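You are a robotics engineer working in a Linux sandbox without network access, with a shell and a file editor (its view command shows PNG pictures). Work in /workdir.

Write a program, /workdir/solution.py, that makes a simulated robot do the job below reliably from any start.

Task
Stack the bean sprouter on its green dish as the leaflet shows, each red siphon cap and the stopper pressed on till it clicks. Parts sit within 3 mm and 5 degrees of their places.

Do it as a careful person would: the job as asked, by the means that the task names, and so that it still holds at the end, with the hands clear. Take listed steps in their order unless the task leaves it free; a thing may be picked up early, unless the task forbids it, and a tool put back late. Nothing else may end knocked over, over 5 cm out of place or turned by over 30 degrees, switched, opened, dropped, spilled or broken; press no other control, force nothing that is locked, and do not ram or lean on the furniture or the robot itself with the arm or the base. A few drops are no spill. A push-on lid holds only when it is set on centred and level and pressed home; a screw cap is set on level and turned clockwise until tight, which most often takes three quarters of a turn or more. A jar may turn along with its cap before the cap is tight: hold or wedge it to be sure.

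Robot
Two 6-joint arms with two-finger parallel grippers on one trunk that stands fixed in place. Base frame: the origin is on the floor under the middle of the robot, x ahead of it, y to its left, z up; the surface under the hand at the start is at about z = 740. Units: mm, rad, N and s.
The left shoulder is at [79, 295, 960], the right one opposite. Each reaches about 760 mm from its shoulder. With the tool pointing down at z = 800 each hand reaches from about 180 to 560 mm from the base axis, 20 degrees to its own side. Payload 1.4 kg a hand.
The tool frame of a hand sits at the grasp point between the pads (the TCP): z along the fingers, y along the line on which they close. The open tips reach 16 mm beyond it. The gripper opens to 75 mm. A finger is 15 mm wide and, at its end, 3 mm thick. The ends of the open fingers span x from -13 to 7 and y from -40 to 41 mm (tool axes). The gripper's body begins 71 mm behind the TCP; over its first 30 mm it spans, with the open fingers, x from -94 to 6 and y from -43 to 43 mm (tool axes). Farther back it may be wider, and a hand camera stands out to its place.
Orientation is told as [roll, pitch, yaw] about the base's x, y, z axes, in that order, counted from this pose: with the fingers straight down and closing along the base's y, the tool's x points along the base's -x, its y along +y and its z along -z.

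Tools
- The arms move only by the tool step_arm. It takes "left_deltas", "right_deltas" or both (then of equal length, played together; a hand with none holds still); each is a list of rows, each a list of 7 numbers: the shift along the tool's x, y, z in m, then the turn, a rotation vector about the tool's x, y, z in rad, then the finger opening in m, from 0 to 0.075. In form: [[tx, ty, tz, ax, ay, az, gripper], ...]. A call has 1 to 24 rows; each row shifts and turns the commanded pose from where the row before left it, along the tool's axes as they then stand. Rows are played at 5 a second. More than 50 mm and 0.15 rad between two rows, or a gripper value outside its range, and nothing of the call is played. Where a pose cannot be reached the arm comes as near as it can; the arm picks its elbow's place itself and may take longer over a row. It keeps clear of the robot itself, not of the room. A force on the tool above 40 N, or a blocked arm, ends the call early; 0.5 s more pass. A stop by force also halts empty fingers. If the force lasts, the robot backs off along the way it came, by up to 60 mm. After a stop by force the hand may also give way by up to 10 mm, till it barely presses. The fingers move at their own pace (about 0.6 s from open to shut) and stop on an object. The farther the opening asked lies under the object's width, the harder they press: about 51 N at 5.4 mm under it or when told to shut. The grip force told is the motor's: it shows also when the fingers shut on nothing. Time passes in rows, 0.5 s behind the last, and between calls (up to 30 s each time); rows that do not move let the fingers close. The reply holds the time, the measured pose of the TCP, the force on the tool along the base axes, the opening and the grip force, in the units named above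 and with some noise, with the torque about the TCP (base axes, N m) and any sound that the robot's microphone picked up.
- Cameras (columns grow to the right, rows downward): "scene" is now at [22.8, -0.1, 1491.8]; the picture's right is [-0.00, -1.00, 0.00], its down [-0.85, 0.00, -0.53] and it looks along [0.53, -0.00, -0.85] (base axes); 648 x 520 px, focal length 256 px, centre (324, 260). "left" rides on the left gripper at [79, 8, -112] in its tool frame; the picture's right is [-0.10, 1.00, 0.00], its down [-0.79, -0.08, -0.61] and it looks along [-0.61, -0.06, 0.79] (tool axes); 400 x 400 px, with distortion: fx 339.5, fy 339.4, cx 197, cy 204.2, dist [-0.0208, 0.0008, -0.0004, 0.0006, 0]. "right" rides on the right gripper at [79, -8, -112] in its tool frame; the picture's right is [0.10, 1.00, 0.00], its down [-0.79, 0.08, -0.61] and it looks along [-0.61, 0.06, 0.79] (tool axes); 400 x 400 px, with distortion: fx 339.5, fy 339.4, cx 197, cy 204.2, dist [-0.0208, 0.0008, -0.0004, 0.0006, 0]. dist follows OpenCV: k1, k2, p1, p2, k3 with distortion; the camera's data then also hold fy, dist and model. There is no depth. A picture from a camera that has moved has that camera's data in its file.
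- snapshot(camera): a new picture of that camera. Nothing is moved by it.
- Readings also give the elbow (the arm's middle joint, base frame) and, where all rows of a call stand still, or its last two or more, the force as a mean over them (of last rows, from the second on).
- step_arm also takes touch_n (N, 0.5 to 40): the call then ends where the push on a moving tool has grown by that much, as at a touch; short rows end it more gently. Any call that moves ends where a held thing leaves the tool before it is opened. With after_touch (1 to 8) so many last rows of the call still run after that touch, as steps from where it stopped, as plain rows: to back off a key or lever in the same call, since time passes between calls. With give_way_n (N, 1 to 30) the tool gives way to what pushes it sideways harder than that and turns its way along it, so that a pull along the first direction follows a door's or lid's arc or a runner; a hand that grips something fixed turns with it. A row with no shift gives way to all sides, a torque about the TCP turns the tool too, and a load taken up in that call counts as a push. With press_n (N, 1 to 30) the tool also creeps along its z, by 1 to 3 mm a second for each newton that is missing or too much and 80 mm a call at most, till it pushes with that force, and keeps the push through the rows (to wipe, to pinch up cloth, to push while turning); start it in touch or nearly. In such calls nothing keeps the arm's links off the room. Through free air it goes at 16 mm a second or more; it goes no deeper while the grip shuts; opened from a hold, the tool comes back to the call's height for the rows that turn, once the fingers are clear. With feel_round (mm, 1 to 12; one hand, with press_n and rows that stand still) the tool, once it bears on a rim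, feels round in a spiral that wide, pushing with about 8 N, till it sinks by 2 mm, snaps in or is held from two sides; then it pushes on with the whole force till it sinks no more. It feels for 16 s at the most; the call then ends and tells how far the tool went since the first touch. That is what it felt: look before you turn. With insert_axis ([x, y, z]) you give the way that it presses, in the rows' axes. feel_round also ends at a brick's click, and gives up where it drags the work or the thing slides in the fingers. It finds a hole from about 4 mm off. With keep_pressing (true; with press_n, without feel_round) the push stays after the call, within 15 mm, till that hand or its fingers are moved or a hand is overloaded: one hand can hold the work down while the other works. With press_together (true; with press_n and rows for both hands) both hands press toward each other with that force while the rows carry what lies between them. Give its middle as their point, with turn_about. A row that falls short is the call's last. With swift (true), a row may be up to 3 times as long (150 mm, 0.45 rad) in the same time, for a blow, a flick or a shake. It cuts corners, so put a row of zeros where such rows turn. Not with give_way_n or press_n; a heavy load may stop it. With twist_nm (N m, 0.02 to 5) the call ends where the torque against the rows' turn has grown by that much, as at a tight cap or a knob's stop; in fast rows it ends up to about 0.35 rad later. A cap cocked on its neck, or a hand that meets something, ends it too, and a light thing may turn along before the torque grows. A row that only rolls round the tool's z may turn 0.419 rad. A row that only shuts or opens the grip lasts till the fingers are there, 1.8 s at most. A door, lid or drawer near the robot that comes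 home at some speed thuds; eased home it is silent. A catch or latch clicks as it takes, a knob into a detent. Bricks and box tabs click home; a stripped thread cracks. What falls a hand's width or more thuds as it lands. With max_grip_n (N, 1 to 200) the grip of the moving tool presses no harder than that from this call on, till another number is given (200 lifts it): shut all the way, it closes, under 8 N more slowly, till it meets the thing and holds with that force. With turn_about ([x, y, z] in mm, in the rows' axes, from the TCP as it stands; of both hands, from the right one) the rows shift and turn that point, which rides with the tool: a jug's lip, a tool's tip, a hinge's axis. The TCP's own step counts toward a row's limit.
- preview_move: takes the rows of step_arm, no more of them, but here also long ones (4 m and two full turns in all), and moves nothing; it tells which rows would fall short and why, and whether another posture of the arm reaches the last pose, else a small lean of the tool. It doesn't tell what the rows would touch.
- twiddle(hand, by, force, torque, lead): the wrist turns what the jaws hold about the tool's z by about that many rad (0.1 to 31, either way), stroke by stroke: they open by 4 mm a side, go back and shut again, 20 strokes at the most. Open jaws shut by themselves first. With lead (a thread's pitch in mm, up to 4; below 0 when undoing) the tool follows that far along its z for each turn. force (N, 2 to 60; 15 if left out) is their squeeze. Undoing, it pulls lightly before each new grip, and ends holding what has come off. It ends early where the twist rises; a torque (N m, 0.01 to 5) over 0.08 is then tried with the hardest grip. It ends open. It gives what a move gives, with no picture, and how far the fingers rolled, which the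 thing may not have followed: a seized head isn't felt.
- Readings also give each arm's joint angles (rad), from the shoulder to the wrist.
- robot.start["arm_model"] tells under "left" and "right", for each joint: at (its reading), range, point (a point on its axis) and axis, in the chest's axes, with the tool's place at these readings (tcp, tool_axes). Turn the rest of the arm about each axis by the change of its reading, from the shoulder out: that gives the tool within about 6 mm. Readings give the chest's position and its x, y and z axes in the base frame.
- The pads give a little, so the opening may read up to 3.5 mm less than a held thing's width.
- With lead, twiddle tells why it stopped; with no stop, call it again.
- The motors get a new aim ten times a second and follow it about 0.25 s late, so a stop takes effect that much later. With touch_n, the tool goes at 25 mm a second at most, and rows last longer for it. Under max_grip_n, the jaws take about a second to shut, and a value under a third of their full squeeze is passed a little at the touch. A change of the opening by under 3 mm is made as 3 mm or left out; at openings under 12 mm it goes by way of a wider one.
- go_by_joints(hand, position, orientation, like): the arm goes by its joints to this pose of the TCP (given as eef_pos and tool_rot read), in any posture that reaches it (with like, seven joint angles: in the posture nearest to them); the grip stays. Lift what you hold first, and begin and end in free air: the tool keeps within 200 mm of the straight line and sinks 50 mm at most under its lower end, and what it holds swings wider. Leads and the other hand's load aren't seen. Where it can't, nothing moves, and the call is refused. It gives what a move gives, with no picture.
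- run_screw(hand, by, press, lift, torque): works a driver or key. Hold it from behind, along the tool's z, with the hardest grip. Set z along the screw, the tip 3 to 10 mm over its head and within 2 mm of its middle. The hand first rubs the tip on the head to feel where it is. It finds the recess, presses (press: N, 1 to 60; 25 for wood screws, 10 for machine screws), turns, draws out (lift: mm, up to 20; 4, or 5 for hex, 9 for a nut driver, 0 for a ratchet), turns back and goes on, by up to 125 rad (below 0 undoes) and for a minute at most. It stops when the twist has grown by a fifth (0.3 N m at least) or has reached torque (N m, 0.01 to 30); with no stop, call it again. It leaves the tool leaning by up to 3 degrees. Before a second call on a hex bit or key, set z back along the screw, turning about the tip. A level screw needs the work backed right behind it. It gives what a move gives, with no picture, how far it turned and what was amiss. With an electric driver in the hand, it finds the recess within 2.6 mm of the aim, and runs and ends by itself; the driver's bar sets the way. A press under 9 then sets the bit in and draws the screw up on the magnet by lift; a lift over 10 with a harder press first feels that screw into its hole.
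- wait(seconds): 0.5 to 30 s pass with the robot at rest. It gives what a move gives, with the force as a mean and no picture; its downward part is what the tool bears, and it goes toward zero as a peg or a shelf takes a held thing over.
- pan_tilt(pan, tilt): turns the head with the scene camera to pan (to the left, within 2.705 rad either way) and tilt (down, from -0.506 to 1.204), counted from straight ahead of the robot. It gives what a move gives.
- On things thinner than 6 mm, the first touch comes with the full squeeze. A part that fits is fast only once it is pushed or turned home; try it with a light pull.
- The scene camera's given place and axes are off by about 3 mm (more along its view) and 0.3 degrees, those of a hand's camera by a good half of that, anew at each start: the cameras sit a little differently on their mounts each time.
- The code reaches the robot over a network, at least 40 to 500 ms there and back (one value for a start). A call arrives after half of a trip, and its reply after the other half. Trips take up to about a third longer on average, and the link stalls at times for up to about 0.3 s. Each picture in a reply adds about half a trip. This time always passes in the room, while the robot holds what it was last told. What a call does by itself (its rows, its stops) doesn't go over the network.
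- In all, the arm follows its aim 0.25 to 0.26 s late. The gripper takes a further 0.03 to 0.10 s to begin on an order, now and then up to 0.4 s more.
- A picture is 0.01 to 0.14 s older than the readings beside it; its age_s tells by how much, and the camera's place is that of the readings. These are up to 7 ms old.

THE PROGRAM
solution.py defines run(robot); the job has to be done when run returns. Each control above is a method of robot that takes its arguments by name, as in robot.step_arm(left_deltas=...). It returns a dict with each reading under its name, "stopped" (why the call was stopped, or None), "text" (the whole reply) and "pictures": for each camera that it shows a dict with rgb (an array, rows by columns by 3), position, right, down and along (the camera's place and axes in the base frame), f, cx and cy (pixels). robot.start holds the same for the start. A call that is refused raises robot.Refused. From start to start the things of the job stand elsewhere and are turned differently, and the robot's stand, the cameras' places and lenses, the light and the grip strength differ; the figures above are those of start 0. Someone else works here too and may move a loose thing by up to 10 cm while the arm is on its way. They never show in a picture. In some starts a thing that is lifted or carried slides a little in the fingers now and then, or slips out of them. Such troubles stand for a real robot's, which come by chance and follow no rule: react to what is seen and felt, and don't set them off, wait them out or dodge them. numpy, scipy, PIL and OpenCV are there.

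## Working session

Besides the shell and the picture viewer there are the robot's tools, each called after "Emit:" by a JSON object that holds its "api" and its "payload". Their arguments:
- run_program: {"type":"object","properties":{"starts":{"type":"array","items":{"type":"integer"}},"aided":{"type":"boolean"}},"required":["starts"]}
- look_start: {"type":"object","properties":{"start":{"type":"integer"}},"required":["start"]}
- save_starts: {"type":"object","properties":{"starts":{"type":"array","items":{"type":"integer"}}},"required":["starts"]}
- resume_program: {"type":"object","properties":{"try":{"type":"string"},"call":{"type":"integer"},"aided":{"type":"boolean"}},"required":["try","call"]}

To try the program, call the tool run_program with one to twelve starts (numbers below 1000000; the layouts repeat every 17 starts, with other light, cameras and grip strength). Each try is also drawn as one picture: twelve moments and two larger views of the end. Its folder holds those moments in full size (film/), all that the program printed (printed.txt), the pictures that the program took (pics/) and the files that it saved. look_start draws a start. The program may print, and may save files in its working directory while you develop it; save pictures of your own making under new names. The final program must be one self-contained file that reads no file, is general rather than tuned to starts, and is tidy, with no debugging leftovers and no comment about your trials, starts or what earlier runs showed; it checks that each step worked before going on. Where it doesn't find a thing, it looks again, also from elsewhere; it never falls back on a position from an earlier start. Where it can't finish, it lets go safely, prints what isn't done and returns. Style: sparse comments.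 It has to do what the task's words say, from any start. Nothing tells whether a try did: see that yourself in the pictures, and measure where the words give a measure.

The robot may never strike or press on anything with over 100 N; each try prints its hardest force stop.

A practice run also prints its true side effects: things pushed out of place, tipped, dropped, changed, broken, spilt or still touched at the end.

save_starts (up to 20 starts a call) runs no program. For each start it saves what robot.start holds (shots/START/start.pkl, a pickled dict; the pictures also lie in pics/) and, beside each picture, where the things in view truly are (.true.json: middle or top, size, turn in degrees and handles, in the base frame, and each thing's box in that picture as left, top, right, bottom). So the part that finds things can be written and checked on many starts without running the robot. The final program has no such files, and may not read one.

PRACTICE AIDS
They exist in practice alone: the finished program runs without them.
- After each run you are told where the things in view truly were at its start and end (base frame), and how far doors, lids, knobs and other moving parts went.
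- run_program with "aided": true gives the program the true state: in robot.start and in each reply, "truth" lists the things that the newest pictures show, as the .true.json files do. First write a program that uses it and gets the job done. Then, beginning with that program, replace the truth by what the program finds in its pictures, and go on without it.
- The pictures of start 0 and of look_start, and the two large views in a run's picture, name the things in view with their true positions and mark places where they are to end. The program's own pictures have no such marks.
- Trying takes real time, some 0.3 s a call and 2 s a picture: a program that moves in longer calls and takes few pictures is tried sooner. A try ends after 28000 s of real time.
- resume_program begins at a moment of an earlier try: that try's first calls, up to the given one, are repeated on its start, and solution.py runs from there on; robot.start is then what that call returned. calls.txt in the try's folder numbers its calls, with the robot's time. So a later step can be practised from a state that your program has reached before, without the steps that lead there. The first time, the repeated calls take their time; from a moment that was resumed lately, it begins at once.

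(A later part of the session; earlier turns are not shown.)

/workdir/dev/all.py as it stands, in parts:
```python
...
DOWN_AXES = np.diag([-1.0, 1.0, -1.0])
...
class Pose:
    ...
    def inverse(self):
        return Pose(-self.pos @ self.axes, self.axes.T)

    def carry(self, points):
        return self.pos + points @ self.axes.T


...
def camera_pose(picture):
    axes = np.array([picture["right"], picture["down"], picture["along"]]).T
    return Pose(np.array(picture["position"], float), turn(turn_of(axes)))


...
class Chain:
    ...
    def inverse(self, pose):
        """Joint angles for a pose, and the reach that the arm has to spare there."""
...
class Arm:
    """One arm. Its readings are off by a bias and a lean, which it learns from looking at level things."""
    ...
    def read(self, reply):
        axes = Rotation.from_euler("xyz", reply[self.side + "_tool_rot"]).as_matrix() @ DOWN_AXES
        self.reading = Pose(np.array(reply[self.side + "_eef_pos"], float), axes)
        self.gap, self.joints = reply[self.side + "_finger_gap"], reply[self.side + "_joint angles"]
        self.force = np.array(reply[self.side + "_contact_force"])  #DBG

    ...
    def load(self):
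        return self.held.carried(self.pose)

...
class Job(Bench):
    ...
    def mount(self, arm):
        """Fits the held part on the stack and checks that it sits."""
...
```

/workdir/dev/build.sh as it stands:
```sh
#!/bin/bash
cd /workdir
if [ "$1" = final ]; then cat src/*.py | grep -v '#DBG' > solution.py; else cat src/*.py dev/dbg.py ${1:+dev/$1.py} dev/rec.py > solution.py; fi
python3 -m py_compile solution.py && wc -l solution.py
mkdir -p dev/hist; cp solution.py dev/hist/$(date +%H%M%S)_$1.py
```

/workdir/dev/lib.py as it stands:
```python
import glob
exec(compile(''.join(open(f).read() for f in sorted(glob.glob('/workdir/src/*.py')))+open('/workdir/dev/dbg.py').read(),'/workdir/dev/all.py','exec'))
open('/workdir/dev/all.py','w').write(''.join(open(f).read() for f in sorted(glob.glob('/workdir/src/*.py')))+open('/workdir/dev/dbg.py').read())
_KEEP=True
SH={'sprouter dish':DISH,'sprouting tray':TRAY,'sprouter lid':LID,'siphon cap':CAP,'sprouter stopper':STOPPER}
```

Emit:
{"api": "run_program", "payload": {"starts": [200001,200002,200003,200004,200005,200006,200007,200008,200009,200010,200011,200012]}}

```text
start 200001: the program ran to its end; ended at 941 s after 444 calls; force stops 0; side effects: none; picture: runs/040_start200001/film.png
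truly, at the start (base frame, mm): sprouter dish middle [481.0, 45.0, 760.0], turned -91.0 degrees; sprouting tray middle [375.0, 243.0, 762.0], turned -87.0 degrees; sprouting tray middle [563.0, 257.0, 762.0], turned -71.0 degrees; sprouting tray middle [574.0, -180.0, 762.0], turned -177.0 degrees; sprouter lid middle [368.0, -157.0, 753.0], turned -161.0 degrees; siphon cap middle [268.0, 27.0, 751.0], turned 149.0 degrees; siphon cap middle [619.0, 96.0, 751.0], turned -31.0 degrees; siphon cap middle [316.0, 139.0, 751.0], turned 77.0 degrees; sprouter stopper middle [586.0, -18.0, 752.0], turned 117.0 degrees; squeezer strainer middle [340.0, -350.0, 754.0], turned -90.0 degrees
truly, at the end (base frame, mm): sprouter dish middle [427.0, -5.0, 760.0], turned -88.0 degrees; sprouting tray middle [425.0, -5.0, 795.0], turned -106.0 degrees; sprouting tray middle [425.0, -4.0, 832.0], turned -95.0 degrees; sprouting tray middle [425.0, -5.0, 869.0], turned -138.0 degrees; sprouter lid middle [426.0, -4.0, 897.0], turned -127.0 degrees; sprouter stopper middle [426.0, -4.0, 912.0], turned 51.0 degrees; lemon cone middle [310.0, -460.0, 765.0], turned -90.0 degrees; lime cone middle [310.0, -550.0, 757.0], turned -90.0 degrees; squeezer jug middle [430.0, -470.0, 774.0], turned -90.0 degrees; squeezer strainer middle [340.0, -350.0, 754.0], turned -90.0 degrees; squeezer cover middle [530.0, -360.0, 777.0], turned -90.0 degrees
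Setback: the stopper is not where it was
Setback: the stopper does not stand as expected
Setback: the stopper is not where it was
Setback: the stopper is not where it was
Setback: the stopper does not stand as expected

start 200002: the program ran to its end; ended at 816 s after 447 calls; force stops 0; side effects: none; picture: runs/040_start200002/film.png
truly, at the start (base frame, mm): sprouter dish middle [510.0, 20.0, 760.0], turned -90.0 degrees; sprouting tray middle [376.0, 226.0, 762.0], turned -88.0 degrees; sprouting tray middle [570.0, 205.0, 762.0], turned -90.0 degrees; sprouting tray middle [626.0, -164.0, 762.0], turned 111.0 degrees; sprouter lid middle [383.0, -254.0, 753.0], turned 174.0 degrees; siphon cap middle [588.0, 326.0, 751.0], turned -147.0 degrees; siphon cap middle [409.0, 66.0, 751.0], turned 120.0 degrees; siphon cap middle [665.0, 63.0, 751.0], turned -84.0 degrees; sprouter stopper middle [409.0, -63.0, 752.0], turned 47.0 degrees; squeezer strainer middle [390.0, -400.0, 754.0], turned -90.0 degrees; squeezer cover middle [580.0, -410.0, 777.0], turned -90.0 degrees; lemon cone middle [360.0, -510.0, 765.0], turned -90.0 degrees; squeezer jug middle [480.0, -520.0, 774.0], turned -90.0 degrees
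truly, at the end (base frame, mm): sprouter dish middle [435.0, -50.0, 760.0], turned -52.0 degrees; sprouting tray middle [433.0, -50.0, 795.0], turned -107.0 degrees; sprouting tray middle [432.0, -49.0, 832.0], turned -112.0 degrees; sprouting tray middle [432.0, -49.0, 869.0], turned 144.0 degrees; sprouter lid middle [434.0, -50.0, 897.0], turned -160.0 degrees; sprouter stopper middle [434.0, -50.0, 912.0], turned 91.0 degrees; lemon cone middle [360.0, -510.0, 765.0], turned -90.0 degrees; squeezer strainer middle [390.0, -400.0, 754.0], turned -90.0 degrees; lime cone middle [360.0, -600.0, 757.0], turned -90.0 degrees; squeezer jug middle [480.0, -520.0, 774.0], turned -90.0 degrees; squeezer cover middle [580.0, -410.0, 777.0], turned -90.0 degrees
Setback: the dish is not where it was

start 200003: the program ran to its end; ended at 948 s after 492 calls; force stops 0; side effects: none; picture: runs/040_start200003/film.png
truly, at the start (base frame, mm): sprouter dish middle [541.0, -96.0, 760.0], turned -176.0 degrees; sprouting tray middle [438.0, 152.0, 762.0], turned 179.0 degrees; sprouting tray middle [621.0, 137.0, 762.0], turned 96.0 degrees; sprouting tray middle [658.0, -318.0, 762.0], turned -60.0 degrees; sprouter lid middle [452.0, -349.0, 753.0], turned 102.0 degrees; siphon cap middle [405.0, -171.0, 751.0], turned 78.0 degrees; siphon cap middle [403.0, 4.0, 751.0], turned -105.0 degrees; siphon cap middle [490.0, 41.0, 751.0], turned -60.0 degrees; sprouter stopper middle [435.0, -72.0, 752.0], turned -93.0 degrees; squeezer strainer middle [440.0, -500.0, 754.0], turned -90.0 degrees; lemon cone middle [410.0, -610.0, 765.0], turned -90.0 degrees
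truly, at the end (base frame, mm): sprouter dish middle [451.0, -15.0, 760.0], turned -160.0 degrees; sprouting tray middle [450.0, -14.0, 795.0], turned 170.0 degrees; sprouting tray middle [450.0, -14.0, 832.0], turned 50.0 degrees; sprouting tray middle [450.0, -14.0, 869.0], turned -27.0 degrees; sprouter lid middle [451.0, -13.0, 897.0], turned 144.0 degrees; sprouter stopper middle [451.0, -13.0, 912.0], turned -46.0 degrees; lemon cone middle [410.0, -610.0, 765.0], turned -90.0 degrees; squeezer strainer middle [440.0, -500.0, 754.0], turned -90.0 degrees; lime cone middle [410.0, -700.0, 757.0], turned -90.0 degrees; squeezer jug middle [530.0, -620.0, 774.0], turned -90.0 degrees; squeezer cover middle [630.0, -510.0, 777.0], turned -90.0 degrees
Setback: the tray is not where it was

start 200004: the program ran to its end; ended at 716 s after 435 calls; force stops 0; side effects: none; picture: runs/040_start200004/film.png
truly, at the start (base frame, mm): sprouter dish middle [517.0, 22.0, 760.0], turned -91.0 degrees; sprouting tray middle [375.0, 214.0, 762.0], turned -41.0 degrees; sprouting tray middle [627.0, 220.0, 762.0], turned -29.0 degrees; sprouting tray middle [616.0, -273.0, 762.0], turned -169.0 degrees; sprouter lid middle [409.0, -223.0, 753.0], turned 175.0 degrees; siphon cap middle [556.0, -148.0, 751.0], turned 48.0 degrees; siphon cap middle [392.0, -2.0, 751.0], turned -144.0 degrees; siphon cap middle [604.0, -99.0, 751.0], turned 70.0 degrees; sprouter stopper middle [501.0, 144.0, 752.0], turned 105.0 degrees; lemon cone middle [360.0, -510.0, 765.0], turned -90.0 degrees; squeezer strainer middle [390.0, -400.0, 754.0], turned -90.0 degrees; lime cone middle [360.0, -600.0, 757.0], turned -90.0 degrees; squeezer jug middle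 [480.0, -520.0, 774.0], turned -90.0 degrees; squeezer cover middle [580.0, -410.0, 777.0], turned -90.0 degrees
truly, at the end (base frame, mm): sprouter dish middle [420.0, 18.0, 760.0], turned -107.0 degrees; sprouting tray middle [419.0, 17.0, 795.0], turned -52.0 degrees; sprouting tray middle [417.0, 18.0, 832.0], turned -71.0 degrees; sprouting tray middle [418.0, 17.0, 869.0], turned -66.0 degrees; sprouter lid middle [419.0, 16.0, 897.0], turned -156.0 degrees; sprouter stopper middle [419.0, 16.0, 912.0], turned 88.0 degrees; lemon cone middle [360.0, -510.0, 765.0], turned -90.0 degrees; lime cone middle [360.0, -600.0, 757.0], turned -90.0 degrees; squeezer strainer middle [390.0, -400.0, 754.0], turned -90.0 degrees; squeezer jug middle [480.0, -520.0, 774.0], turned -90.0 degrees; squeezer cover middle [580.0, -410.0, 777.0], turned -90.0 degrees
Setback: the siphon cap is not where it was

start 200005: the program ran to its end; ended at 764 s after 471 calls; force stops 0; side effects: none; picture: runs/040_start200005/film.png
truly, at the start (base frame, mm): sprouter dish middle [596.0, 84.0, 760.0], turned -179.0 degrees; sprouting tray middle [404.0, 274.0, 762.0], turned -109.0 degrees; sprouting tray middle [645.0, 252.0, 762.0], turned 70.0 degrees; sprouting tray middle [594.0, -196.0, 762.0], turned 13.0 degrees; sprouter lid middle [401.0, -212.0, 753.0], turned 124.0 degrees; siphon cap middle [436.0, 153.0, 751.0], turned -67.0 degrees; siphon cap middle [364.0, 121.0, 751.0], turned 53.0 degrees; siphon cap middle [503.0, -50.0, 751.0], turned 4.0 degrees; sprouter stopper middle [456.0, 87.0, 752.0], turned 174.0 degrees; squeezer strainer middle [390.0, -400.0, 754.0], turned -90.0 degrees
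truly, at the end (base frame, mm): sprouter dish middle [435.0, -38.0, 760.0], turned 149.0 degrees; sprouting tray middle [434.0, -38.0, 795.0], turned -133.0 degrees; sprouting tray middle [433.0, -37.0, 869.0], turned 2.0 degrees; sprouting tray middle [434.0, -37.0, 832.0], turned 38.0 degrees; sprouter lid middle [434.0, -37.0, 897.0], turned 135.0 degrees; sprouter stopper middle [434.0, -37.0, 912.0], turned -130.0 degrees; lemon cone middle [360.0, -510.0, 765.0], turned -90.0 degrees; lime cone middle [360.0, -600.0, 757.0], turned -90.0 degrees; squeezer strainer middle [390.0, -400.0, 754.0], turned -90.0 degrees; squeezer jug middle [480.0, -520.0, 774.0], turned -90.0 degrees; squeezer cover middle [580.0, -410.0, 777.0], turned -90.0 degrees
Setback: the right arm stopped: the lid has slipped out

start 200006: the program ran to its end; ended at 896 s after 420 calls; force stops 0; side effects: none; picture: runs/040_start200006/film.png
truly, at the start (base frame, mm): sprouter dish middle [540.0, -38.0, 760.0], turned 81.0 degrees; sprouting tray middle [310.0, 171.0, 762.0], turned -78.0 degrees; sprouting tray middle [530.0, 203.0, 762.0], turned 81.0 degrees; sprouting tray middle [579.0, -238.0, 762.0], turned 16.0 degrees; sprouter lid middle [342.0, -198.0, 753.0], turned -84.0 degrees; siphon cap middle [339.0, -89.0, 751.0], turned -102.0 degrees; siphon cap middle [332.0, 57.0, 751.0], turned 108.0 degrees; siphon cap middle [355.0, -308.0, 751.0], turned -38.0 degrees; sprouter stopper middle [386.0, -53.0, 752.0], turned -134.0 degrees; squeezer strainer middle [340.0, -450.0, 754.0], turned -90.0 degrees; squeezer cover middle [530.0, -460.0, 777.0], turned -90.0 degrees
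truly, at the end (base frame, mm): sprouter dish middle [447.0, -15.0, 760.0], turned 89.0 degrees; sprouting tray middle [446.0, -16.0, 795.0], turned -80.0 degrees; sprouting tray middle [445.0, -16.0, 832.0], turned 63.0 degrees; sprouting tray middle [446.0, -16.0, 869.0], turned 62.0 degrees; sprouter lid middle [446.0, -15.0, 897.0], turned -68.0 degrees; sprouter stopper middle [446.0, -15.0, 912.0], turned -173.0 degrees; lemon cone middle [310.0, -560.0, 765.0], turned -90.0 degrees; squeezer strainer middle [340.0, -450.0, 754.0], turned -90.0 degrees; lime cone middle [310.0, -650.0, 757.0], turned -90.0 degrees; squeezer jug middle [430.0, -570.0, 774.0], turned -90.0 degrees; squeezer cover middle [530.0, -460.0, 777.0], turned -90.0 degrees

start 200007: the program ran to its end; ended at 826 s after 406 calls; force stops 0; side effects: none; picture: runs/040_start200007/film.png
truly, at the start (base frame, mm): sprouter dish middle [510.0, 70.0, 760.0], turned -90.0 degrees; sprouting tray middle [397.0, 276.0, 762.0], turned -5.0 degrees; sprouting tray middle [607.0, 351.0, 762.0], turned 32.0 degrees; sprouting tray middle [634.0, -119.0, 762.0], turned -59.0 degrees; sprouter lid middle [425.0, -168.0, 753.0], turned -179.0 degrees; siphon cap middle [622.0, 84.0, 751.0], turned -59.0 degrees; siphon cap middle [529.0, 217.0, 751.0], turned -1.0 degrees; siphon cap middle [699.0, 181.0, 751.0], turned 168.0 degrees; sprouter stopper middle [300.0, 100.0, 752.0], turned 57.0 degrees; squeezer strainer middle [390.0, -350.0, 754.0], turned -90.0 degrees
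truly, at the end (base frame, mm): sprouter dish middle [403.0, -2.0, 760.0], turned -97.0 degrees; sprouting tray middle [402.0, -1.0, 795.0], turned -33.0 degrees; sprouting tray middle [401.0, -1.0, 832.0], turned -15.0 degrees; sprouting tray middle [401.0, -2.0, 869.0], turned -20.0 degrees; sprouter lid middle [402.0, -2.0, 897.0], turned -158.0 degrees; sprouter stopper middle [402.0, -2.0, 912.0], turned 58.0 degrees; lemon cone middle [360.0, -460.0, 765.0], turned -90.0 degrees; lime cone middle [360.0, -550.0, 757.0], turned -90.0 degrees; squeezer strainer middle [390.0, -350.0, 754.0], turned -90.0 degrees; squeezer jug middle [480.0, -470.0, 774.0], turned -90.0 degrees; squeezer cover middle [580.0, -360.0, 777.0], turned -90.0 degrees
Setback: the tray is not where it was

start 200008: the program ran to its end; ended at 742 s after 436 calls; force stops 0; side effects: none; picture: runs/040_start200008/film.png
truly, at the start (base frame, mm): sprouter dish middle [558.0, 103.0, 760.0], turned -120.0 degrees; sprouting tray middle [388.0, 312.0, 762.0], turned 155.0 degrees; sprouting tray middle [567.0, 326.0, 762.0], turned -89.0 degrees; sprouting tray middle [613.0, -101.0, 762.0], turned 72.0 degrees; sprouter lid middle [359.0, -115.0, 753.0], turned 35.0 degrees; siphon cap middle [559.0, 222.0, 751.0], turned -178.0 degrees; siphon cap middle [304.0, 9.0, 751.0], turned 66.0 degrees; siphon cap middle [379.0, 91.0, 751.0], turned 169.0 degrees; sprouter stopper middle [488.0, -182.0, 752.0], turned 96.0 degrees; squeezer strainer middle [390.0, -350.0, 754.0], turned -90.0 degrees; lemon cone middle [360.0, -460.0, 765.0], turned -90.0 degrees; squeezer cover middle [580.0, -360.0, 777.0], turned -90.0 degrees; squeezer jug middle [480.0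, -470.0, 774.0], turned -90.0 degrees
truly, at the end (base frame, mm): sprouter dish middle [484.0, 9.0, 760.0], turned -133.0 degrees; sprouting tray middle [483.0, 9.0, 795.0], turned 143.0 degrees; sprouting tray middle [482.0, 10.0, 832.0], turned -116.0 degrees; sprouting tray middle [482.0, 10.0, 869.0], turned 111.0 degrees; sprouter lid middle [483.0, 9.0, 897.0], turned 54.0 degrees; sprouter stopper middle [483.0, 9.0, 912.0], turned 116.0 degrees; lemon cone middle [360.0, -460.0, 765.0], turned -90.0 degrees; lime cone middle [360.0, -550.0, 757.0], turned -90.0 degrees; squeezer strainer middle [390.0, -350.0, 754.0], turned -90.0 degrees; squeezer jug middle [480.0, -470.0, 774.0], turned -90.0 degrees; squeezer cover middle [580.0, -360.0, 777.0], turned -90.0 degrees
Setback: the tray is not where it was

start 200009: the program ran to its end; ended at 1291 s after 657 calls; force stops 0; side effects: sprouter tray1 on the floor; sprouter siphon3 on the floor; sprouter dish broken; picture: runs/040_start200009/film.png
truly, at the start (base frame, mm): sprouter dish middle [636.0, 54.0, 760.0], turned 86.0 degrees; sprouting tray middle [441.0, 295.0, 762.0], turned 139.0 degrees; sprouting tray middle [655.0, 274.0, 762.0], turned -123.0 degrees; sprouting tray middle [675.0, -137.0, 762.0], turned 14.0 degrees; sprouter lid middle [493.0, -154.0, 753.0], turned 172.0 degrees; siphon cap middle [410.0, 13.0, 751.0], turned -157.0 degrees; siphon cap middle [438.0, 129.0, 751.0], turned 142.0 degrees; siphon cap middle [390.0, 81.0, 751.0], turned -114.0 degrees; sprouter stopper middle [474.0, 12.0, 752.0], turned -110.0 degrees; squeezer strainer middle [440.0, -350.0, 754.0], turned -90.0 degrees; lemon cone middle [410.0, -460.0, 765.0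], turned -90.0 degrees; squeezer cover middle [630.0, -360.0, 777.0], turned -90.0 degrees
truly, at the end (base frame, mm): sprouter dish middle [-713.0, 9557.0, -60014.0], turned 156.0 degrees; sprouting tray middle [324.0, -270.0, 42.0], turned 37.0 degrees; sprouting tray middle [528.0, 276.0, 762.0], turned -67.0 degrees; sprouting tray middle [675.0, -137.0, 762.0], turned 14.0 degrees; sprouter lid middle [487.0, -243.0, 753.0], turned -134.0 degrees; siphon cap middle [507.0, 150.0, 751.0], turned -135.0 degrees; siphon cap middle [438.0, 129.0, 751.0], turned 142.0 degrees; sprouter stopper middle [417.0, 259.0, 752.0], turned -81.0 degrees; lemon cone middle [410.0, -460.0, 765.0], turned -90.0 degrees; lime cone middle [410.0, -550.0, 757.0], turned -90.0 degrees; squeezer strainer middle [440.0, -350.0, 754.0], turned -90.0 degrees; squeezer jug middle [530.0, -470.0, 774.0], turned -90.0 degrees
Setback: the tray does not go in
Setback: something lies under the tray
Setback: something lies under the tray
Setback: something lies under the tray
Setback: something lies under the tray
Setback: the tray does not go in
Setback: the tray does not go in
Setback: the tray does not go in
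Setback: the tray does not go in
Setback: the tray does not go in
Setback: the tray does not go in
Setback: the tray does not go in
Setback: the tray does not go in
Setback: the tray does not go in
Setback: the tray does not go in
Setback: the tray does not go in
Not done: tray, siphon cap, tray, siphon cap, lid, stopper - the tray does not go in

start 200010: the program ran to its end; ended at 780 s after 421 calls; force stops 0; side effects: none; picture: runs/040_start200010/film.png
truly, at the start (base frame, mm): sprouter dish middle [511.0, 131.0, 760.0], turned -90.0 degrees; sprouting tray middle [394.0, 380.0, 762.0], turned -3.0 degrees; sprouting tray middle [584.0, 299.0, 762.0], turned -106.0 degrees; sprouting tray middle [646.0, -103.0, 762.0], turned 106.0 degrees; sprouter lid middle [375.0, -60.0, 753.0], turned -112.0 degrees; siphon cap middle [379.0, 279.0, 751.0], turned -31.0 degrees; siphon cap middle [509.0, -21.0, 751.0], turned -133.0 degrees; siphon cap middle [526.0, -106.0, 751.0], turned -88.0 degrees; sprouter stopper middle [381.0, 193.0, 752.0], turned 178.0 degrees; lemon cone middle [360.0, -410.0, 765.0], turned -90.0 degrees; lime cone middle [360.0, -500.0, 757.0], turned -90.0 degrees; squeezer strainer middle [390.0, -300.0, 754.0], turned -90.0 degrees; squeezer jug middle [480.0, -420.0, 774.0], turned -90.0 degrees; squeezer cover middle [580.0, -310.0, 777.0], turned -90.0 degrees
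truly, at the end (base frame, mm): sprouter dish middle [424.0, 59.0, 760.0], turned -91.0 degrees; sprouting tray middle [423.0, 58.0, 795.0], turned -38.0 degrees; sprouting tray middle [423.0, 58.0, 832.0], turned -135.0 degrees; sprouting tray middle [422.0, 57.0, 869.0], turned 145.0 degrees; sprouter lid middle [422.0, 58.0, 897.0], turned -96.0 degrees; sprouter stopper middle [422.0, 58.0, 912.0], turned 142.0 degrees; lime cone middle [360.0, -500.0, 757.0], turned -90.0 degrees; lemon cone middle [360.0, -410.0, 765.0], turned -90.0 degrees; squeezer jug middle [480.0, -420.0, 774.0], turned -90.0 degrees; squeezer strainer middle [390.0, -300.0, 754.0], turned -90.0 degrees; squeezer cover middle [580.0, -310.0, 777.0], turned -90.0 degrees

start 200011: the program ran to its end; ended at 675 s after 412 calls; force stops 0; side effects: none; picture: runs/040_start200011/film.png
truly, at the start (base frame, mm): sprouter dish middle [503.0, 38.0, 760.0], turned -2.0 degrees; sprouting tray middle [311.0, 301.0, 762.0], turned -11.0 degrees; sprouting tray middle [515.0, 353.0, 762.0], turned -31.0 degrees; sprouting tray middle [559.0, -176.0, 762.0], turned 108.0 degrees; sprouter lid middle [354.0, -175.0, 753.0], turned 31.0 degrees; siphon cap middle [330.0, 38.0, 751.0], turned -86.0 degrees; siphon cap middle [622.0, 151.0, 751.0], turned 18.0 degrees; siphon cap middle [289.0, 122.0, 751.0], turned -21.0 degrees; sprouter stopper middle [407.0, 139.0, 752.0], turned 153.0 degrees; squeezer strainer middle [340.0, -350.0, 754.0], turned -90.0 degrees
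truly, at the end (base frame, mm): sprouter dish middle [446.0, -7.0, 760.0], turned -9.0 degrees; sprouting tray middle [445.0, -6.0, 795.0], turned -28.0 degrees; sprouting tray middle [444.0, -5.0, 832.0], turned -64.0 degrees; sprouting tray middle [445.0, -5.0, 869.0], turned 129.0 degrees; sprouter lid middle [446.0, -4.0, 897.0], turned 46.0 degrees; sprouter stopper middle [446.0, -4.0, 912.0], turned 120.0 degrees; lemon cone middle [310.0, -460.0, 765.0], turned -90.0 degrees; lime cone middle [310.0, -550.0, 757.0], turned -90.0 degrees; squeezer strainer middle [340.0, -350.0, 754.0], turned -90.0 degrees; squeezer jug middle [430.0, -470.0, 774.0], turned -90.0 degrees; squeezer cover middle [530.0, -360.0, 777.0], turned -90.0 degrees

start 200012: the program ran to its end; ended at 765 s after 451 calls; force stops 0; side effects: none; picture: runs/040_start200012/film.png
truly, at the start (base frame, mm): sprouter dish middle [598.0, -52.0, 760.0], turned 26.0 degrees; sprouting tray middle [417.0, 121.0, 762.0], turned 91.0 degrees; sprouting tray middle [610.0, 233.0, 762.0], turned 75.0 degrees; sprouting tray middle [589.0, -241.0, 762.0], turned -177.0 degrees; sprouter lid middle [425.0, -307.0, 753.0], turned 12.0 degrees; siphon cap middle [468.0, 4.0, 751.0], turned 100.0 degrees; siphon cap middle [468.0, -157.0, 751.0], turned 168.0 degrees; siphon cap middle [389.0, -50.0, 751.0], turned 136.0 degrees; sprouter stopper middle [461.0, -64.0, 752.0], turned 85.0 degrees; squeezer strainer middle [440.0, -450.0, 754.0], turned -90.0 degrees; lemon cone middle [410.0, -560.0, 765.0], turned -90.0 degrees; squeezer cover middle [630.0, -460.0, 777.0], turned -90.0 degrees
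truly, at the end (base frame, mm): sprouter dish middle [515.0, -11.0, 760.0], turned 49.0 degrees; sprouting tray middle [515.0, -10.0, 795.0], turned 92.0 degrees; sprouting tray middle [514.0, -10.0, 869.0], turned 55.0 degrees; sprouting tray middle [513.0, -10.0, 832.0], turned -159.0 degrees; sprouter lid middle [515.0, -10.0, 897.0], turned 46.0 degrees; sprouter stopper middle [515.0, -10.0, 912.0], turned 85.0 degrees; lemon cone middle [410.0, -560.0, 765.0], turned -90.0 degrees; squeezer strainer middle [440.0, -450.0, 754.0], turned -90.0 degrees; lime cone middle [410.0, -650.0, 757.0], turned -90.0 degrees; squeezer jug middle [530.0, -570.0, 774.0], turned -90.0 degrees; squeezer cover middle [630.0, -460.0, 777.0], turned -90.0 degrees
```

View /workdir/runs/040_start200009/film.png

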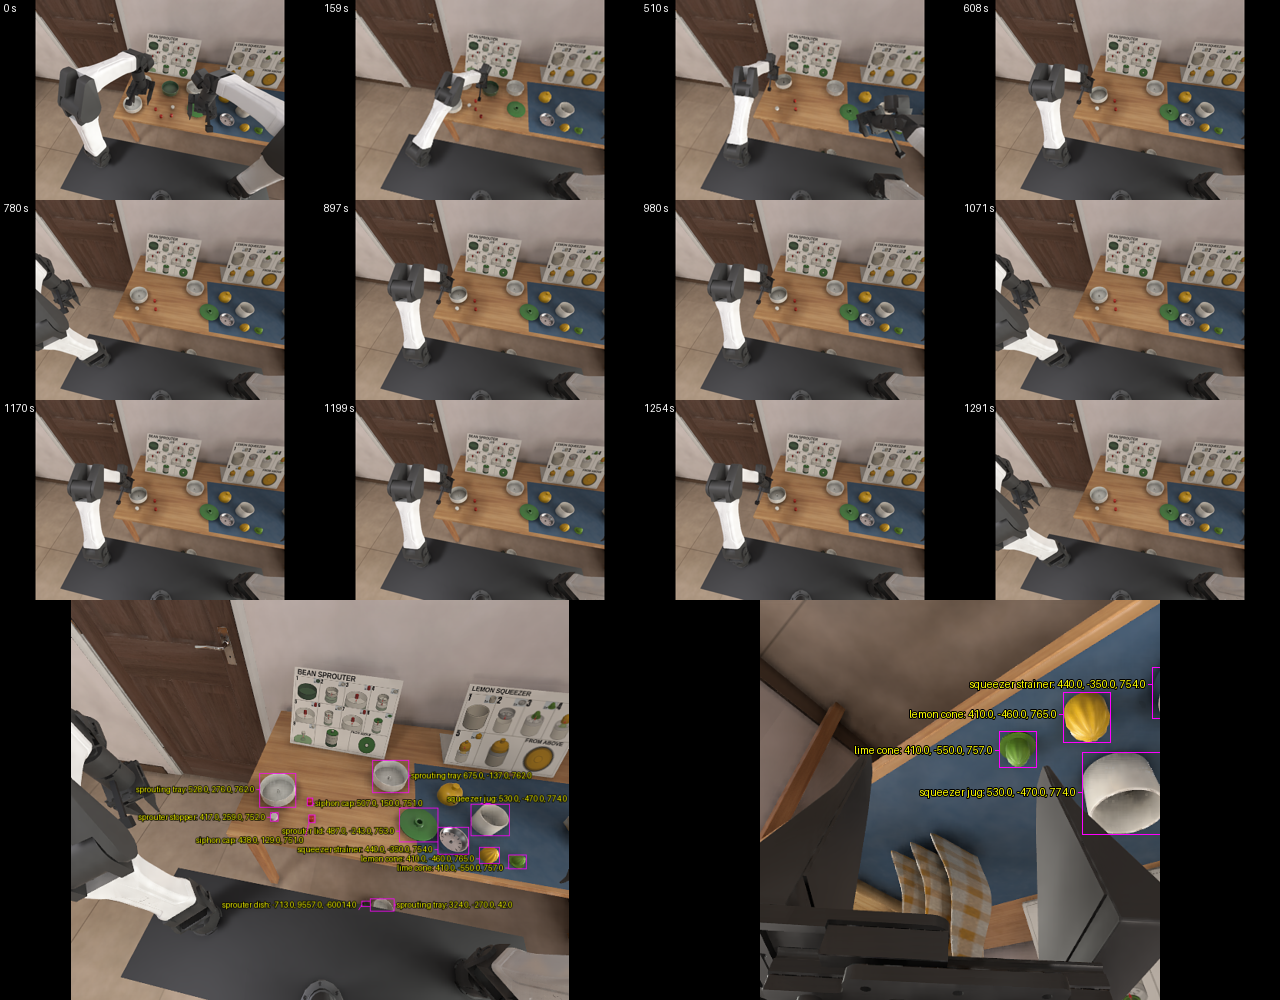

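```bash
cd /workdir && ls runs/040_start200009/pics/*.png | sed 's/.*\///; s/.png//' | sort -n | tr '\n' ' ' | cut -c1-2200
```

```text
000_left 000_right 000_scene 006_scene 010_left 017_right 021_scene 025_left 027_left 035_left 050_scene 054_left 056_left 067_left 081_scene 085_left 087_left 094_left 105_scene 107_left 110_left 118_left 122_right 124_left 125_right 126_left 128_right 129_left 131_right 132_left 135_right 136_left 141_right 147_scene 150_left 152_left 160_left 165_right 167_left 168_left 169_right 171_left 172_right 174_left 175_right 177_left 178_right 180_left 181_right 183_left 184_right 187_left 188_right 199_scene 201_left 203_left 212_left 215_right 217_left 218_right 223_scene 226_right 228_left 229_right 234_scene 236_right 238_left 239_right 242_scene 244_right 246_left 247_right 250_scene 278_scene 281_left 283_left 293_left 296_right 298_scene 300_right 302_scene 304_right 306_scene 308_right 310_scene 320_scene 322_left 324_left 332_left 334_right 336_scene 338_right 340_scene 342_right 344_scene 346_right 348_scene 358_scene 360_left 362_left 368_left 370_right 372_scene 374_right 376_scene 378_right 380_scene 382_right 384_scene 394_scene 396_left 398_left 406_left 408_right 410_scene 412_right 414_scene 416_right 418_scene 420_right 422_scene 432_scene 434_left 436_left 443_left 445_right 447_scene 449_right 451_scene 453_right 455_scene 457_right 459_scene 469_scene 471_left 473_left 481_left 483_right 485_scene 487_right 489_scene 491_right 493_scene 495_right 497_scene 507_scene 509_left 511_left 519_left 521_right 523_scene 525_right 527_scene 529_right 531_scene 533_right 535_scene 545_scene 547_left 549_left 556_left 558_right 560_scene 562_right 564_scene 566_right 568_scene 570_right 572_scene 582_scene 584_left 586_left 594_left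 596_right 598_scene 600_right 602_scene 604_right 606_scene 608_right 610_scene 619_scene 621_left 623_left 630_left 632_right 634_scene 636_right 638_scene 640_right 642_scene 644_right 646_scene 656_scene 658_left 660_left 668_left 670_right 672_scene 674_right 676_scene 678_right 680_scene 682_right 684_scene 
```

```bash
cd /workdir && python3 - <<'E'
import cv2,numpy as np
d='runs/040_start200009/pics/'
n='147_scene 165_right 183_left 184_right 187_left 188_right 199_scene 215_right 217_left 218_right 223_scene 226_right'.split()
a=[]
for k in n:
    im=cv2.imread(d+k+'.png')
    if 'scene' in k: im=im[130:430,200:500]
    im=cv2.resize(im,(330,330),interpolation=cv2.INTER_AREA); cv2.putText(im,k,(3,14),0,.5,(0,255,255)); a.append(im)
cv2.imwrite('m0.png',np.vstack([np.hstack(a[i:i+4]) for i in (0,4,8)]))
E
dev/build.sh
```

```text
1435 solution.py
```

View /workdir/m0.png

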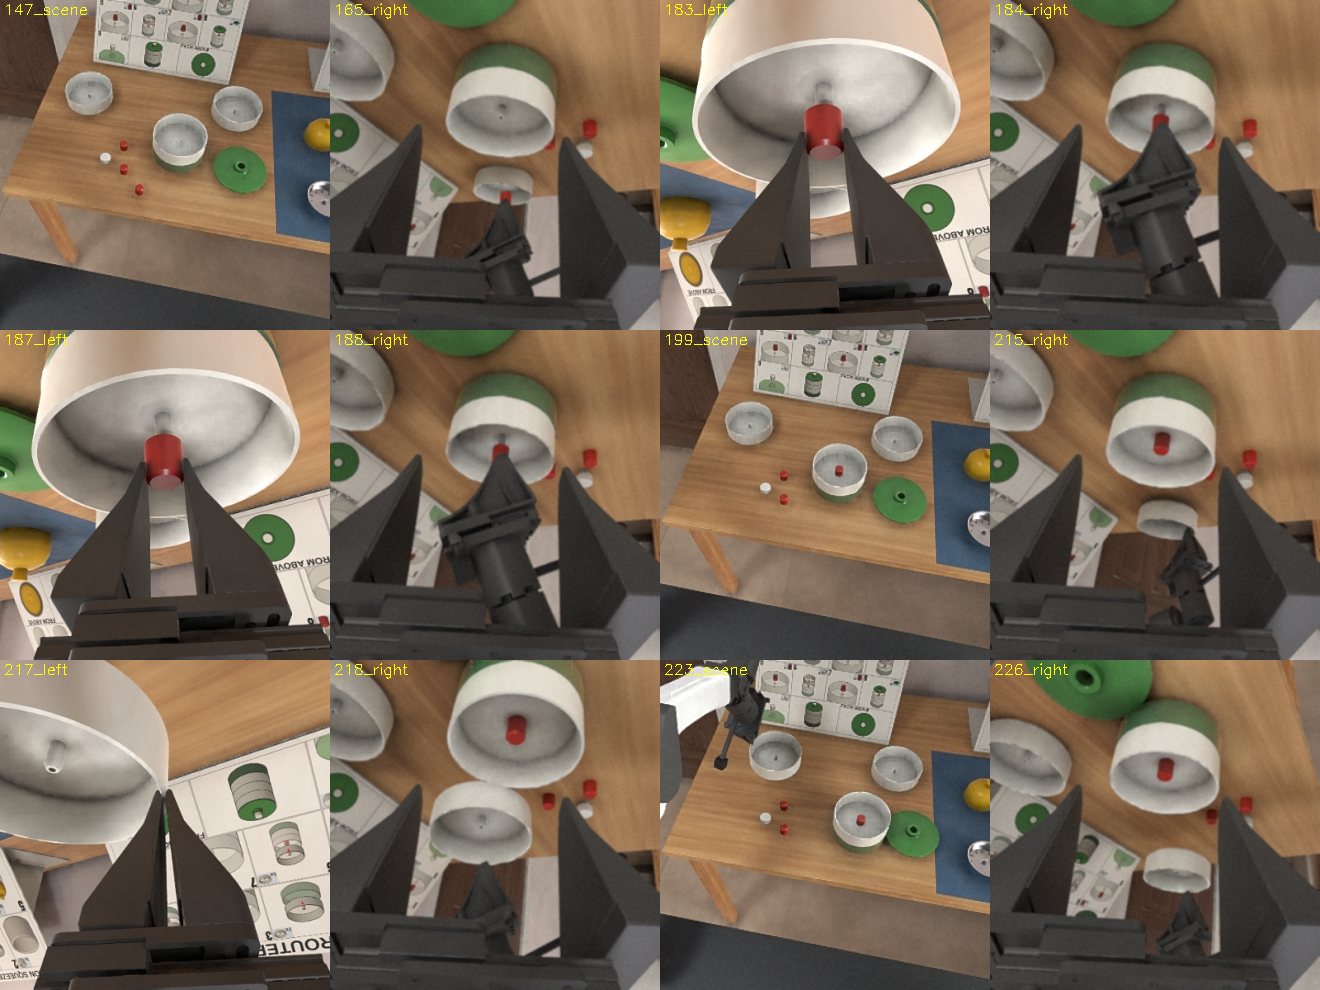

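Emit:
{"api": "run_program", "payload": {"starts": [200009,200001], "aided": true}}

```text
start 200009: the program ran to its end; ended at 754 s after 413 calls; force stops 0; side effects: none; picture: runs/041_start200009/film.png
truly, at the start (base frame, mm): sprouter dish middle [636.0, 54.0, 760.0], turned 86.0 degrees; sprouting tray middle [441.0, 295.0, 762.0], turned 139.0 degrees; sprouting tray middle [655.0, 274.0, 762.0], turned -123.0 degrees; sprouting tray middle [675.0, -137.0, 762.0], turned 14.0 degrees; sprouter lid middle [493.0, -154.0, 753.0], turned 172.0 degrees; siphon cap middle [410.0, 13.0, 751.0], turned -157.0 degrees; siphon cap middle [438.0, 129.0, 751.0], turned 142.0 degrees; siphon cap middle [390.0, 81.0, 751.0], turned -114.0 degrees; sprouter stopper middle [474.0, 12.0, 752.0], turned -110.0 degrees; squeezer strainer middle [440.0, -350.0, 754.0], turned -90.0 degrees; lemon cone middle [410.0, -460.0, 765.0], turned -90.0 degrees; squeezer cover middle [630.0, -360.0, 777.0], turned -90.0 degrees
truly, at the end (base frame, mm): sprouter dish middle [502.0, 10.0, 760.0], turned 47.0 degrees; sprouting tray middle [501.0, 10.0, 795.0], turned 115.0 degrees; sprouting tray middle [501.0, 11.0, 832.0], turned -167.0 degrees; sprouting tray middle [501.0, 11.0, 869.0], turned 39.0 degrees; sprouter lid middle [501.0, 11.0, 897.0], turned -171.0 degrees; sprouter stopper middle [501.0, 11.0, 912.0], turned -108.0 degrees; lemon cone middle [410.0, -460.0, 765.0], turned -90.0 degrees; lime cone middle [410.0, -550.0, 757.0], turned -90.0 degrees; squeezer strainer middle [440.0, -350.0, 754.0], turned -90.0 degrees; squeezer jug middle [530.0, -470.0, 774.0], turned -90.0 degrees; squeezer cover middle [630.0, -360.0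, 777.0], turned -90.0 degrees

start 200001: the program ran to its end; ended at 899 s after 458 calls; force stops 0; side effects: none; picture: runs/041_start200001/film.png
truly, at the start (base frame, mm): sprouter dish middle [481.0, 45.0, 760.0], turned -91.0 degrees; sprouting tray middle [375.0, 243.0, 762.0], turned -87.0 degrees; sprouting tray middle [563.0, 257.0, 762.0], turned -71.0 degrees; sprouting tray middle [574.0, -180.0, 762.0], turned -177.0 degrees; sprouter lid middle [368.0, -157.0, 753.0], turned -161.0 degrees; siphon cap middle [268.0, 27.0, 751.0], turned 149.0 degrees; siphon cap middle [619.0, 96.0, 751.0], turned -31.0 degrees; siphon cap middle [316.0, 139.0, 751.0], turned 77.0 degrees; sprouter stopper middle [586.0, -18.0, 752.0], turned 117.0 degrees; squeezer strainer middle [340.0, -350.0, 754.0], turned -90.0 degrees
truly, at the end (base frame, mm): sprouter dish middle [430.0, -5.0, 760.0], turned -89.0 degrees; sprouting tray middle [429.0, -5.0, 795.0], turned -106.0 degrees; sprouting tray middle [428.0, -5.0, 832.0], turned -95.0 degrees; sprouting tray middle [429.0, -4.0, 869.0], turned -140.0 degrees; sprouter lid middle [430.0, -4.0, 897.0], turned -133.0 degrees; sprouter stopper middle [430.0, -4.0, 912.0], turned 108.0 degrees; lemon cone middle [310.0, -460.0, 765.0], turned -90.0 degrees; lime cone middle [310.0, -550.0, 757.0], turned -90.0 degrees; squeezer jug middle [430.0, -470.0, 774.0], turned -90.0 degrees; squeezer strainer middle [340.0, -350.0, 754.0], turned -90.0 degrees; squeezer cover middle [530.0, -360.0, 777.0], turned -90.0 degrees
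Setback: the right arm stopped: the lid has slipped out
[323] the right arm stopped: the lid has slipped out
```

```bash
cd /workdir/dev && cat > t52.py <<'E'
from lib import *
import glob,json,sys
np.set_printoptions(suppress=True,precision=2,linewidth=200)
d='/workdir/runs/040_start200009'
calls=[l.split() for l in open(d+'/calls.txt') if l[0].isdigit()]
snaps=[c for c in calls if c[3]=='snapshot']
fs=sorted(glob.glob(d+'/pics/*.json'),key=lambda f:int(f.split('/')[-1].split('_')[0]))[3:]
print(len(snaps),len(fs))
import pickle
st,log=pickle.load(open('/workdir/runs/041_start200009/log.pkl','rb'))
class R: start=st
arm=Arm(R,'left')
for c,f in zip(snaps,fs):
    if 'left' in f and 140<int(c[0])<330:
        cam,back=camera_pose(json.load(open(f))),arm.mount.inverse()
        p=Pose(cam.carry(back.pos),cam.axes@back.axes)
        print(c[0],c[1],f.split('/')[-1][:3],p.pos.round(0),Rotation.from_matrix(p.axes@DOWN_AXES).as_euler('xyz'),*arm.chain.inverse(p)[:1],'%.0f'%arm.chain.inverse(p)[1])
print(' '.join('%s:%s%s'%(c[0],c[1],'' if c[3]=='step_arm' else c[3][:2]) for c in calls if 180<int(c[0])<215))
E
python3 t52.py
```

```text
202 202
143 282.3 171 [515.   4. 844.] [ 0.02 -0.5  -0.58] [ 0.58  0.87  1.16  0.62  1.59 -0.  ] 54
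146 284.2 174 [517.   4. 838.] [ 0.02 -0.49 -0.58] [ 0.58  0.88  1.16  0.61  1.59 -0.  ] 54
149 285.6 177 [518.   5. 837.] [ 0.02 -0.49 -0.58] [ 0.58  0.88  1.16  0.6   1.58 -0.01] 54
152 287.2 180 [518.   5. 835.] [ 0.02 -0.5  -0.59] [ 0.58  0.88  1.17  0.59  1.58 -0.01] 55
155 288.8 183 [516.   6. 832.] [ 0.02 -0.49 -0.59] [ 0.58  0.88  1.18  0.59  1.58 -0.01] 56
158 290.3 187 [517.   6. 832.] [ 0.02 -0.49 -0.59] [ 0.58  0.88  1.18  0.59  1.58 -0.01] 56
171 326.4 201 [594. 312. 848.] [-0.   -0.54  0.47] [0.02 0.82 1.24 0.6  1.81 0.43] 63
173 328.5 203 [617. 325. 825.] [ 0.01 -0.54  0.47] [-0.    0.95  1.09  0.61  1.81  0.41] 46
181 337.8 212 [614. 329. 789.] [ 0.03 -0.51  0.46] [-0.01  1.02  1.1   0.56  1.81  0.4 ] 47
186 350.6 217 [574.  85. 890.] [ 0.11 -0.59 -0.45] [ 0.43  0.8   1.13  0.62  1.67 -0.02] 50
196 372.6 228 [533.  19. 880.] [ 0.11 -0.56 -0.59] [ 0.56  0.81  1.15  0.63  1.66 -0.02] 52
205 392.6 238 [490. -60. 887.] [ 0.11 -0.57 -0.76] [ 0.73  0.84  1.06  0.67  1.66 -0.03] 43
213 410.7 246 [ 415. -137.  874.] [ 0.04 -0.52 -0.92] [ 0.9   0.91  0.96  0.74  1.6  -0.02] 33
246 492.7 281 [621. 328. 846.] [ 0.01 -0.62  0.12] [-0.04  0.84  1.25  0.43  1.63  0.06] 65
248 494.8 283 [645. 332. 823.] [ 0.02 -0.62  0.11] [-0.04  0.97  1.09  0.46  1.63  0.05] 46
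258 505.9 293 [648. 337. 793.] [ 0.03 -0.59  0.1 ] [-0.05  1.06  1.04  0.46  1.63  0.04] 40
286 568.5 322 [496. 339. 847.] [ 0.02 -0.53 -0.06] [-0.1   0.45  1.87  0.3   1.51 -0.14] 162
288 570.6 324 [520. 339. 821.] [ 0.03 -0.52 -0.08] [-0.09  0.57  1.78  0.26  1.51 -0.15] 146
296 579.9 332 [522. 337. 790.] [ 0.02 -0.51 -0.08] [-0.09  0.66  1.78  0.19  1.51 -0.14] 146
324 641.9 360 [495. 340. 844.] [ 0.02 -0.52 -0.06] [-0.1   0.45  1.87  0.3   1.51 -0.14] 162
326 644.0 362 [519. 339. 821.] [ 0.02 -0.52 -0.07] [-0.09  0.57  1.78  0.27  1.51 -0.14] 146
181:337.8sn 182:343.6 183:345.2 184:345.3sn 185:350.5 186:350.6sn 187:350.9sn 188:354.5 189:359.9 190:361.5 191:361.6sn 192:367.3 193:368.1 194:368.2sn 195:372.5 196:372.6sn 197:372.9sn 198:376.4 199:381.9 200:382.7 201:382.8sn 202:387.8 203:387.9sn 204:392.5 205:392.6sn 206:392.8sn 207:396.4 208:401.2 209:401.3sn 210:405.9 211:406.0sn 212:410.6 213:410.7sn 214:411.0sn
```

```bash
cd /workdir && python3 - <<'E'
import cv2,numpy as np
d='runs/040_start200009/pics/'
n='124_left 203_left 212_left 228_left 229_right 234_scene 238_left 239_right 242_scene 246_left 247_right 250_scene'.split()
a=[]
for k in n:
    im=cv2.imread(d+k+'.png')
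    if 'scene' in k: im=im[130:430,200:500]
    im=cv2.resize(im,(300,300),interpolation=cv2.INTER_AREA); cv2.putText(im,k,(3,14),0,.5,(0,255,255)); a.append(im)
cv2.imwrite('m0.png',np.vstack([np.hstack(a[i:i+4]) for i in (0,4,8)]))
E
```

```text
(no output)
```

View /workdir/m0.png

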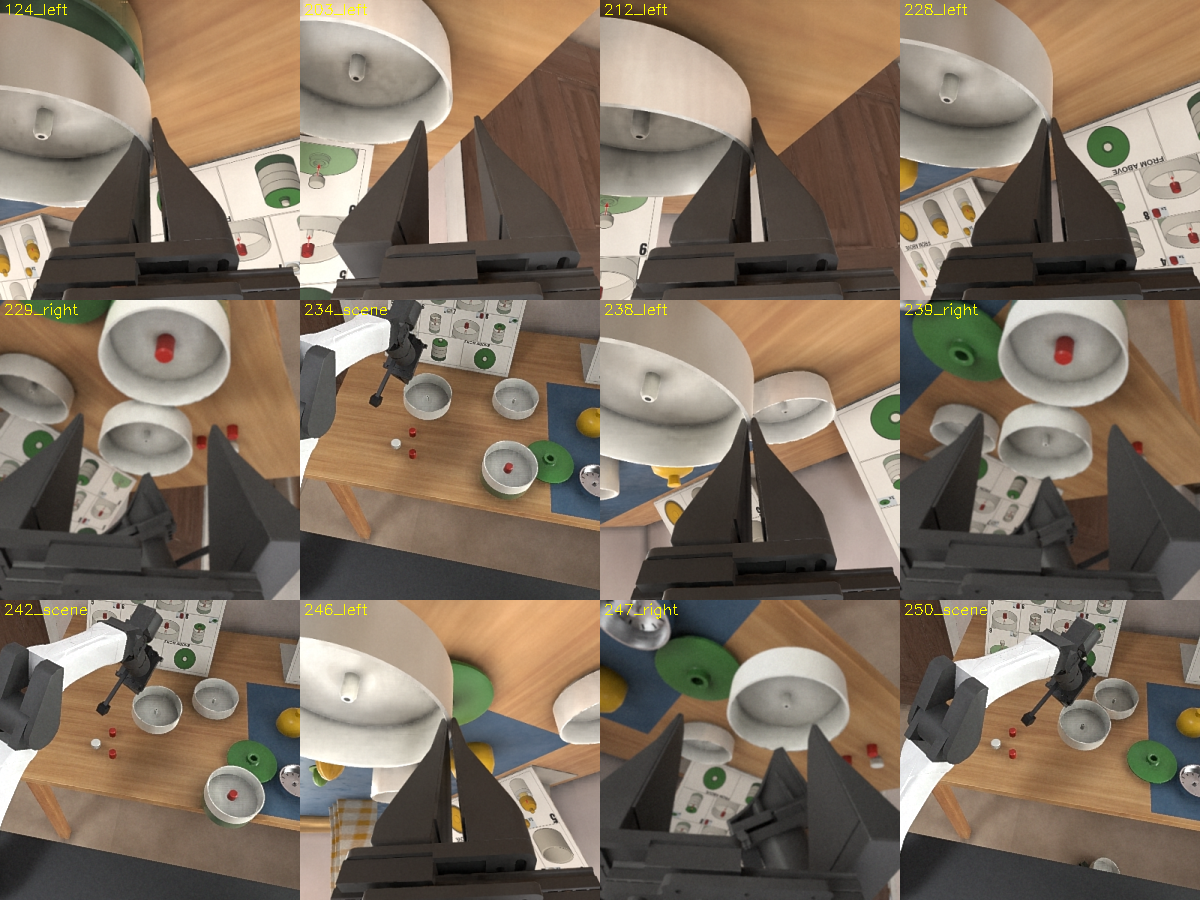

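```bash
cd /workdir && cat > dev/t53.py <<'E'
import glob,re,collections,numpy as np
M=collections.defaultdict(list)
for d in sorted(glob.glob('/workdir/runs/0[234]*')+glob.glob('/workdir/runs/01[89]*')):
    try: N=open(d+'/notes.txt').read().split('\n')
    except: continue
    out=[]
    for l in N:
        m=re.match(r'\[(\d+)\]\s+held (\w+).* m(\d\.\d+) moved ([\d.]+) ([\d.]+) ([\d.]+)',l)
        if m:
            M[m[2]].append(float(m[3]))
            if float(m[3])<0.62 or float(m[4])>7: out.append('%s %s m%s d%.0f a%.0f g%s'%(m[1],m[2],m[3],float(m[4]),float(m[5]),m[6][:-1]))
    if out: print(d[14:],len(out),'; '.join(out[:3]))
for k,v in M.items(): print(k,len(v),np.percentile(v,[0,1,5,50]).round(2))
E
python3 dev/t53.py
```

```text
018_start52 2 208 tray m0.93 d7 a1 g3.8; 381 tray m0.93 d7 a2 g3.5
020_start59 1 61 tray m0.86 d9 a2 g3.6
020_start61 1 299 lid m0.96 d8 a0 g31.8
020_start67 1 83 tray m0.96 d20 a1 g3.1
021_start69 3 61 tray m0.51 d8 a1 g3.6; 67 tray m0.89 d10 a2 g3.6; 188 tray m0.94 d8 a2 g3.6
021_start70 56 414 stopper m0.59 d0 a0 g24.4; 415 stopper m0.59 d0 a0 g24.4; 467 stopper m0.58 d1 a0 g24.4
023_start81 1 76 siphon m0.54 d3 a2 g20.1
024_start89 2 122 tray m0.29 d9 a2 g4.2; 127 tray m0.90 d8 a3 g4.2
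025_start97 1 253 tray m0.83 d9 a1 g3.0
025_start99 1 210 tray m0.95 d13 a1 g3.2
026_start101 1 88 tray m0.81 d8 a2 g4.2
026_start98 1 393 lid m0.90 d8 a0 g30.9
027_start104 63 502 stopper m0.45 d8 a0 g23.9; 508 stopper m0.44 d8 a0 g23.9; 509 stopper m0.44 d8 a0 g23.9
027_start106 1 320 tray m0.70 d10 a1 g4.3
027_start107 1 328 siphon m0.86 d7 a2 g20.1
028_start104 1 438 stopper m0.59 d3 a1 g24.1
028_start106 1 324 tray m0.65 d11 a0 g4.0
028_start109 2 74 dish m0.72 d8 a1 g4.6; 94 tray m0.86 d8 a0 g4.1
028_start110 1 150 tray m0.91 d8 a1 g4.0
029_start114 1 250 tray m0.80 d7 a1 g3.0
029_start117 1 363 lid m0.35 d12 a3 g22.8
030_start120 1 239 tray m0.90 d8 a2 g3.6
030_start121 1 225 tray m0.80 d7 a1 g3.6
030_start123 2 112 tray m0.88 d9 a2 g4.2; 286 tray m0.67 d10 a2 g4.2
030_start125 10 124 tray m0.35 d9 a1 g2.8; 130 tray m0.21 d13 a2 g2.7; 132 tray m0.51 d10 a2 g2.7
030_start126 1 263 tray m0.83 d9 a2 g3.2
030_start127 2 47 tray m0.89 d9 a3 g3.3; 130 tray m0.84 d11 a3 g3.7
031_start131 1 85 dish m0.57 d10 a2 g4.7
031_start137 1 38 dish m0.31 d12 a4 g4.4
032_start140 1 230 tray m0.71 d7 a2 g3.4
036_start148 1 77 tray m0.95 d10 a1 g3.5
036_start151 1 107 dish m0.40 d9 a1 g2.5
036_start154 1 55 tray m0.90 d9 a2 g2.7
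041_start200009 9 255 tray m0.58 d6 a2 g3.8; 260 tray m0.38 d11 a3 g3.5; 262 tray m0.37 d11 a2 g3.5
dish 125 [0.31 0.44 0.67 0.78]
stopper 747 [0.37 0.44 0.48 0.84]
tray 1818 [0.13 0.59 0.76 0.89]
siphon 1941 [0.54 0.76 0.81 0.9 ]
lid 205 [0.35 0.56 0.86 0.95]
```

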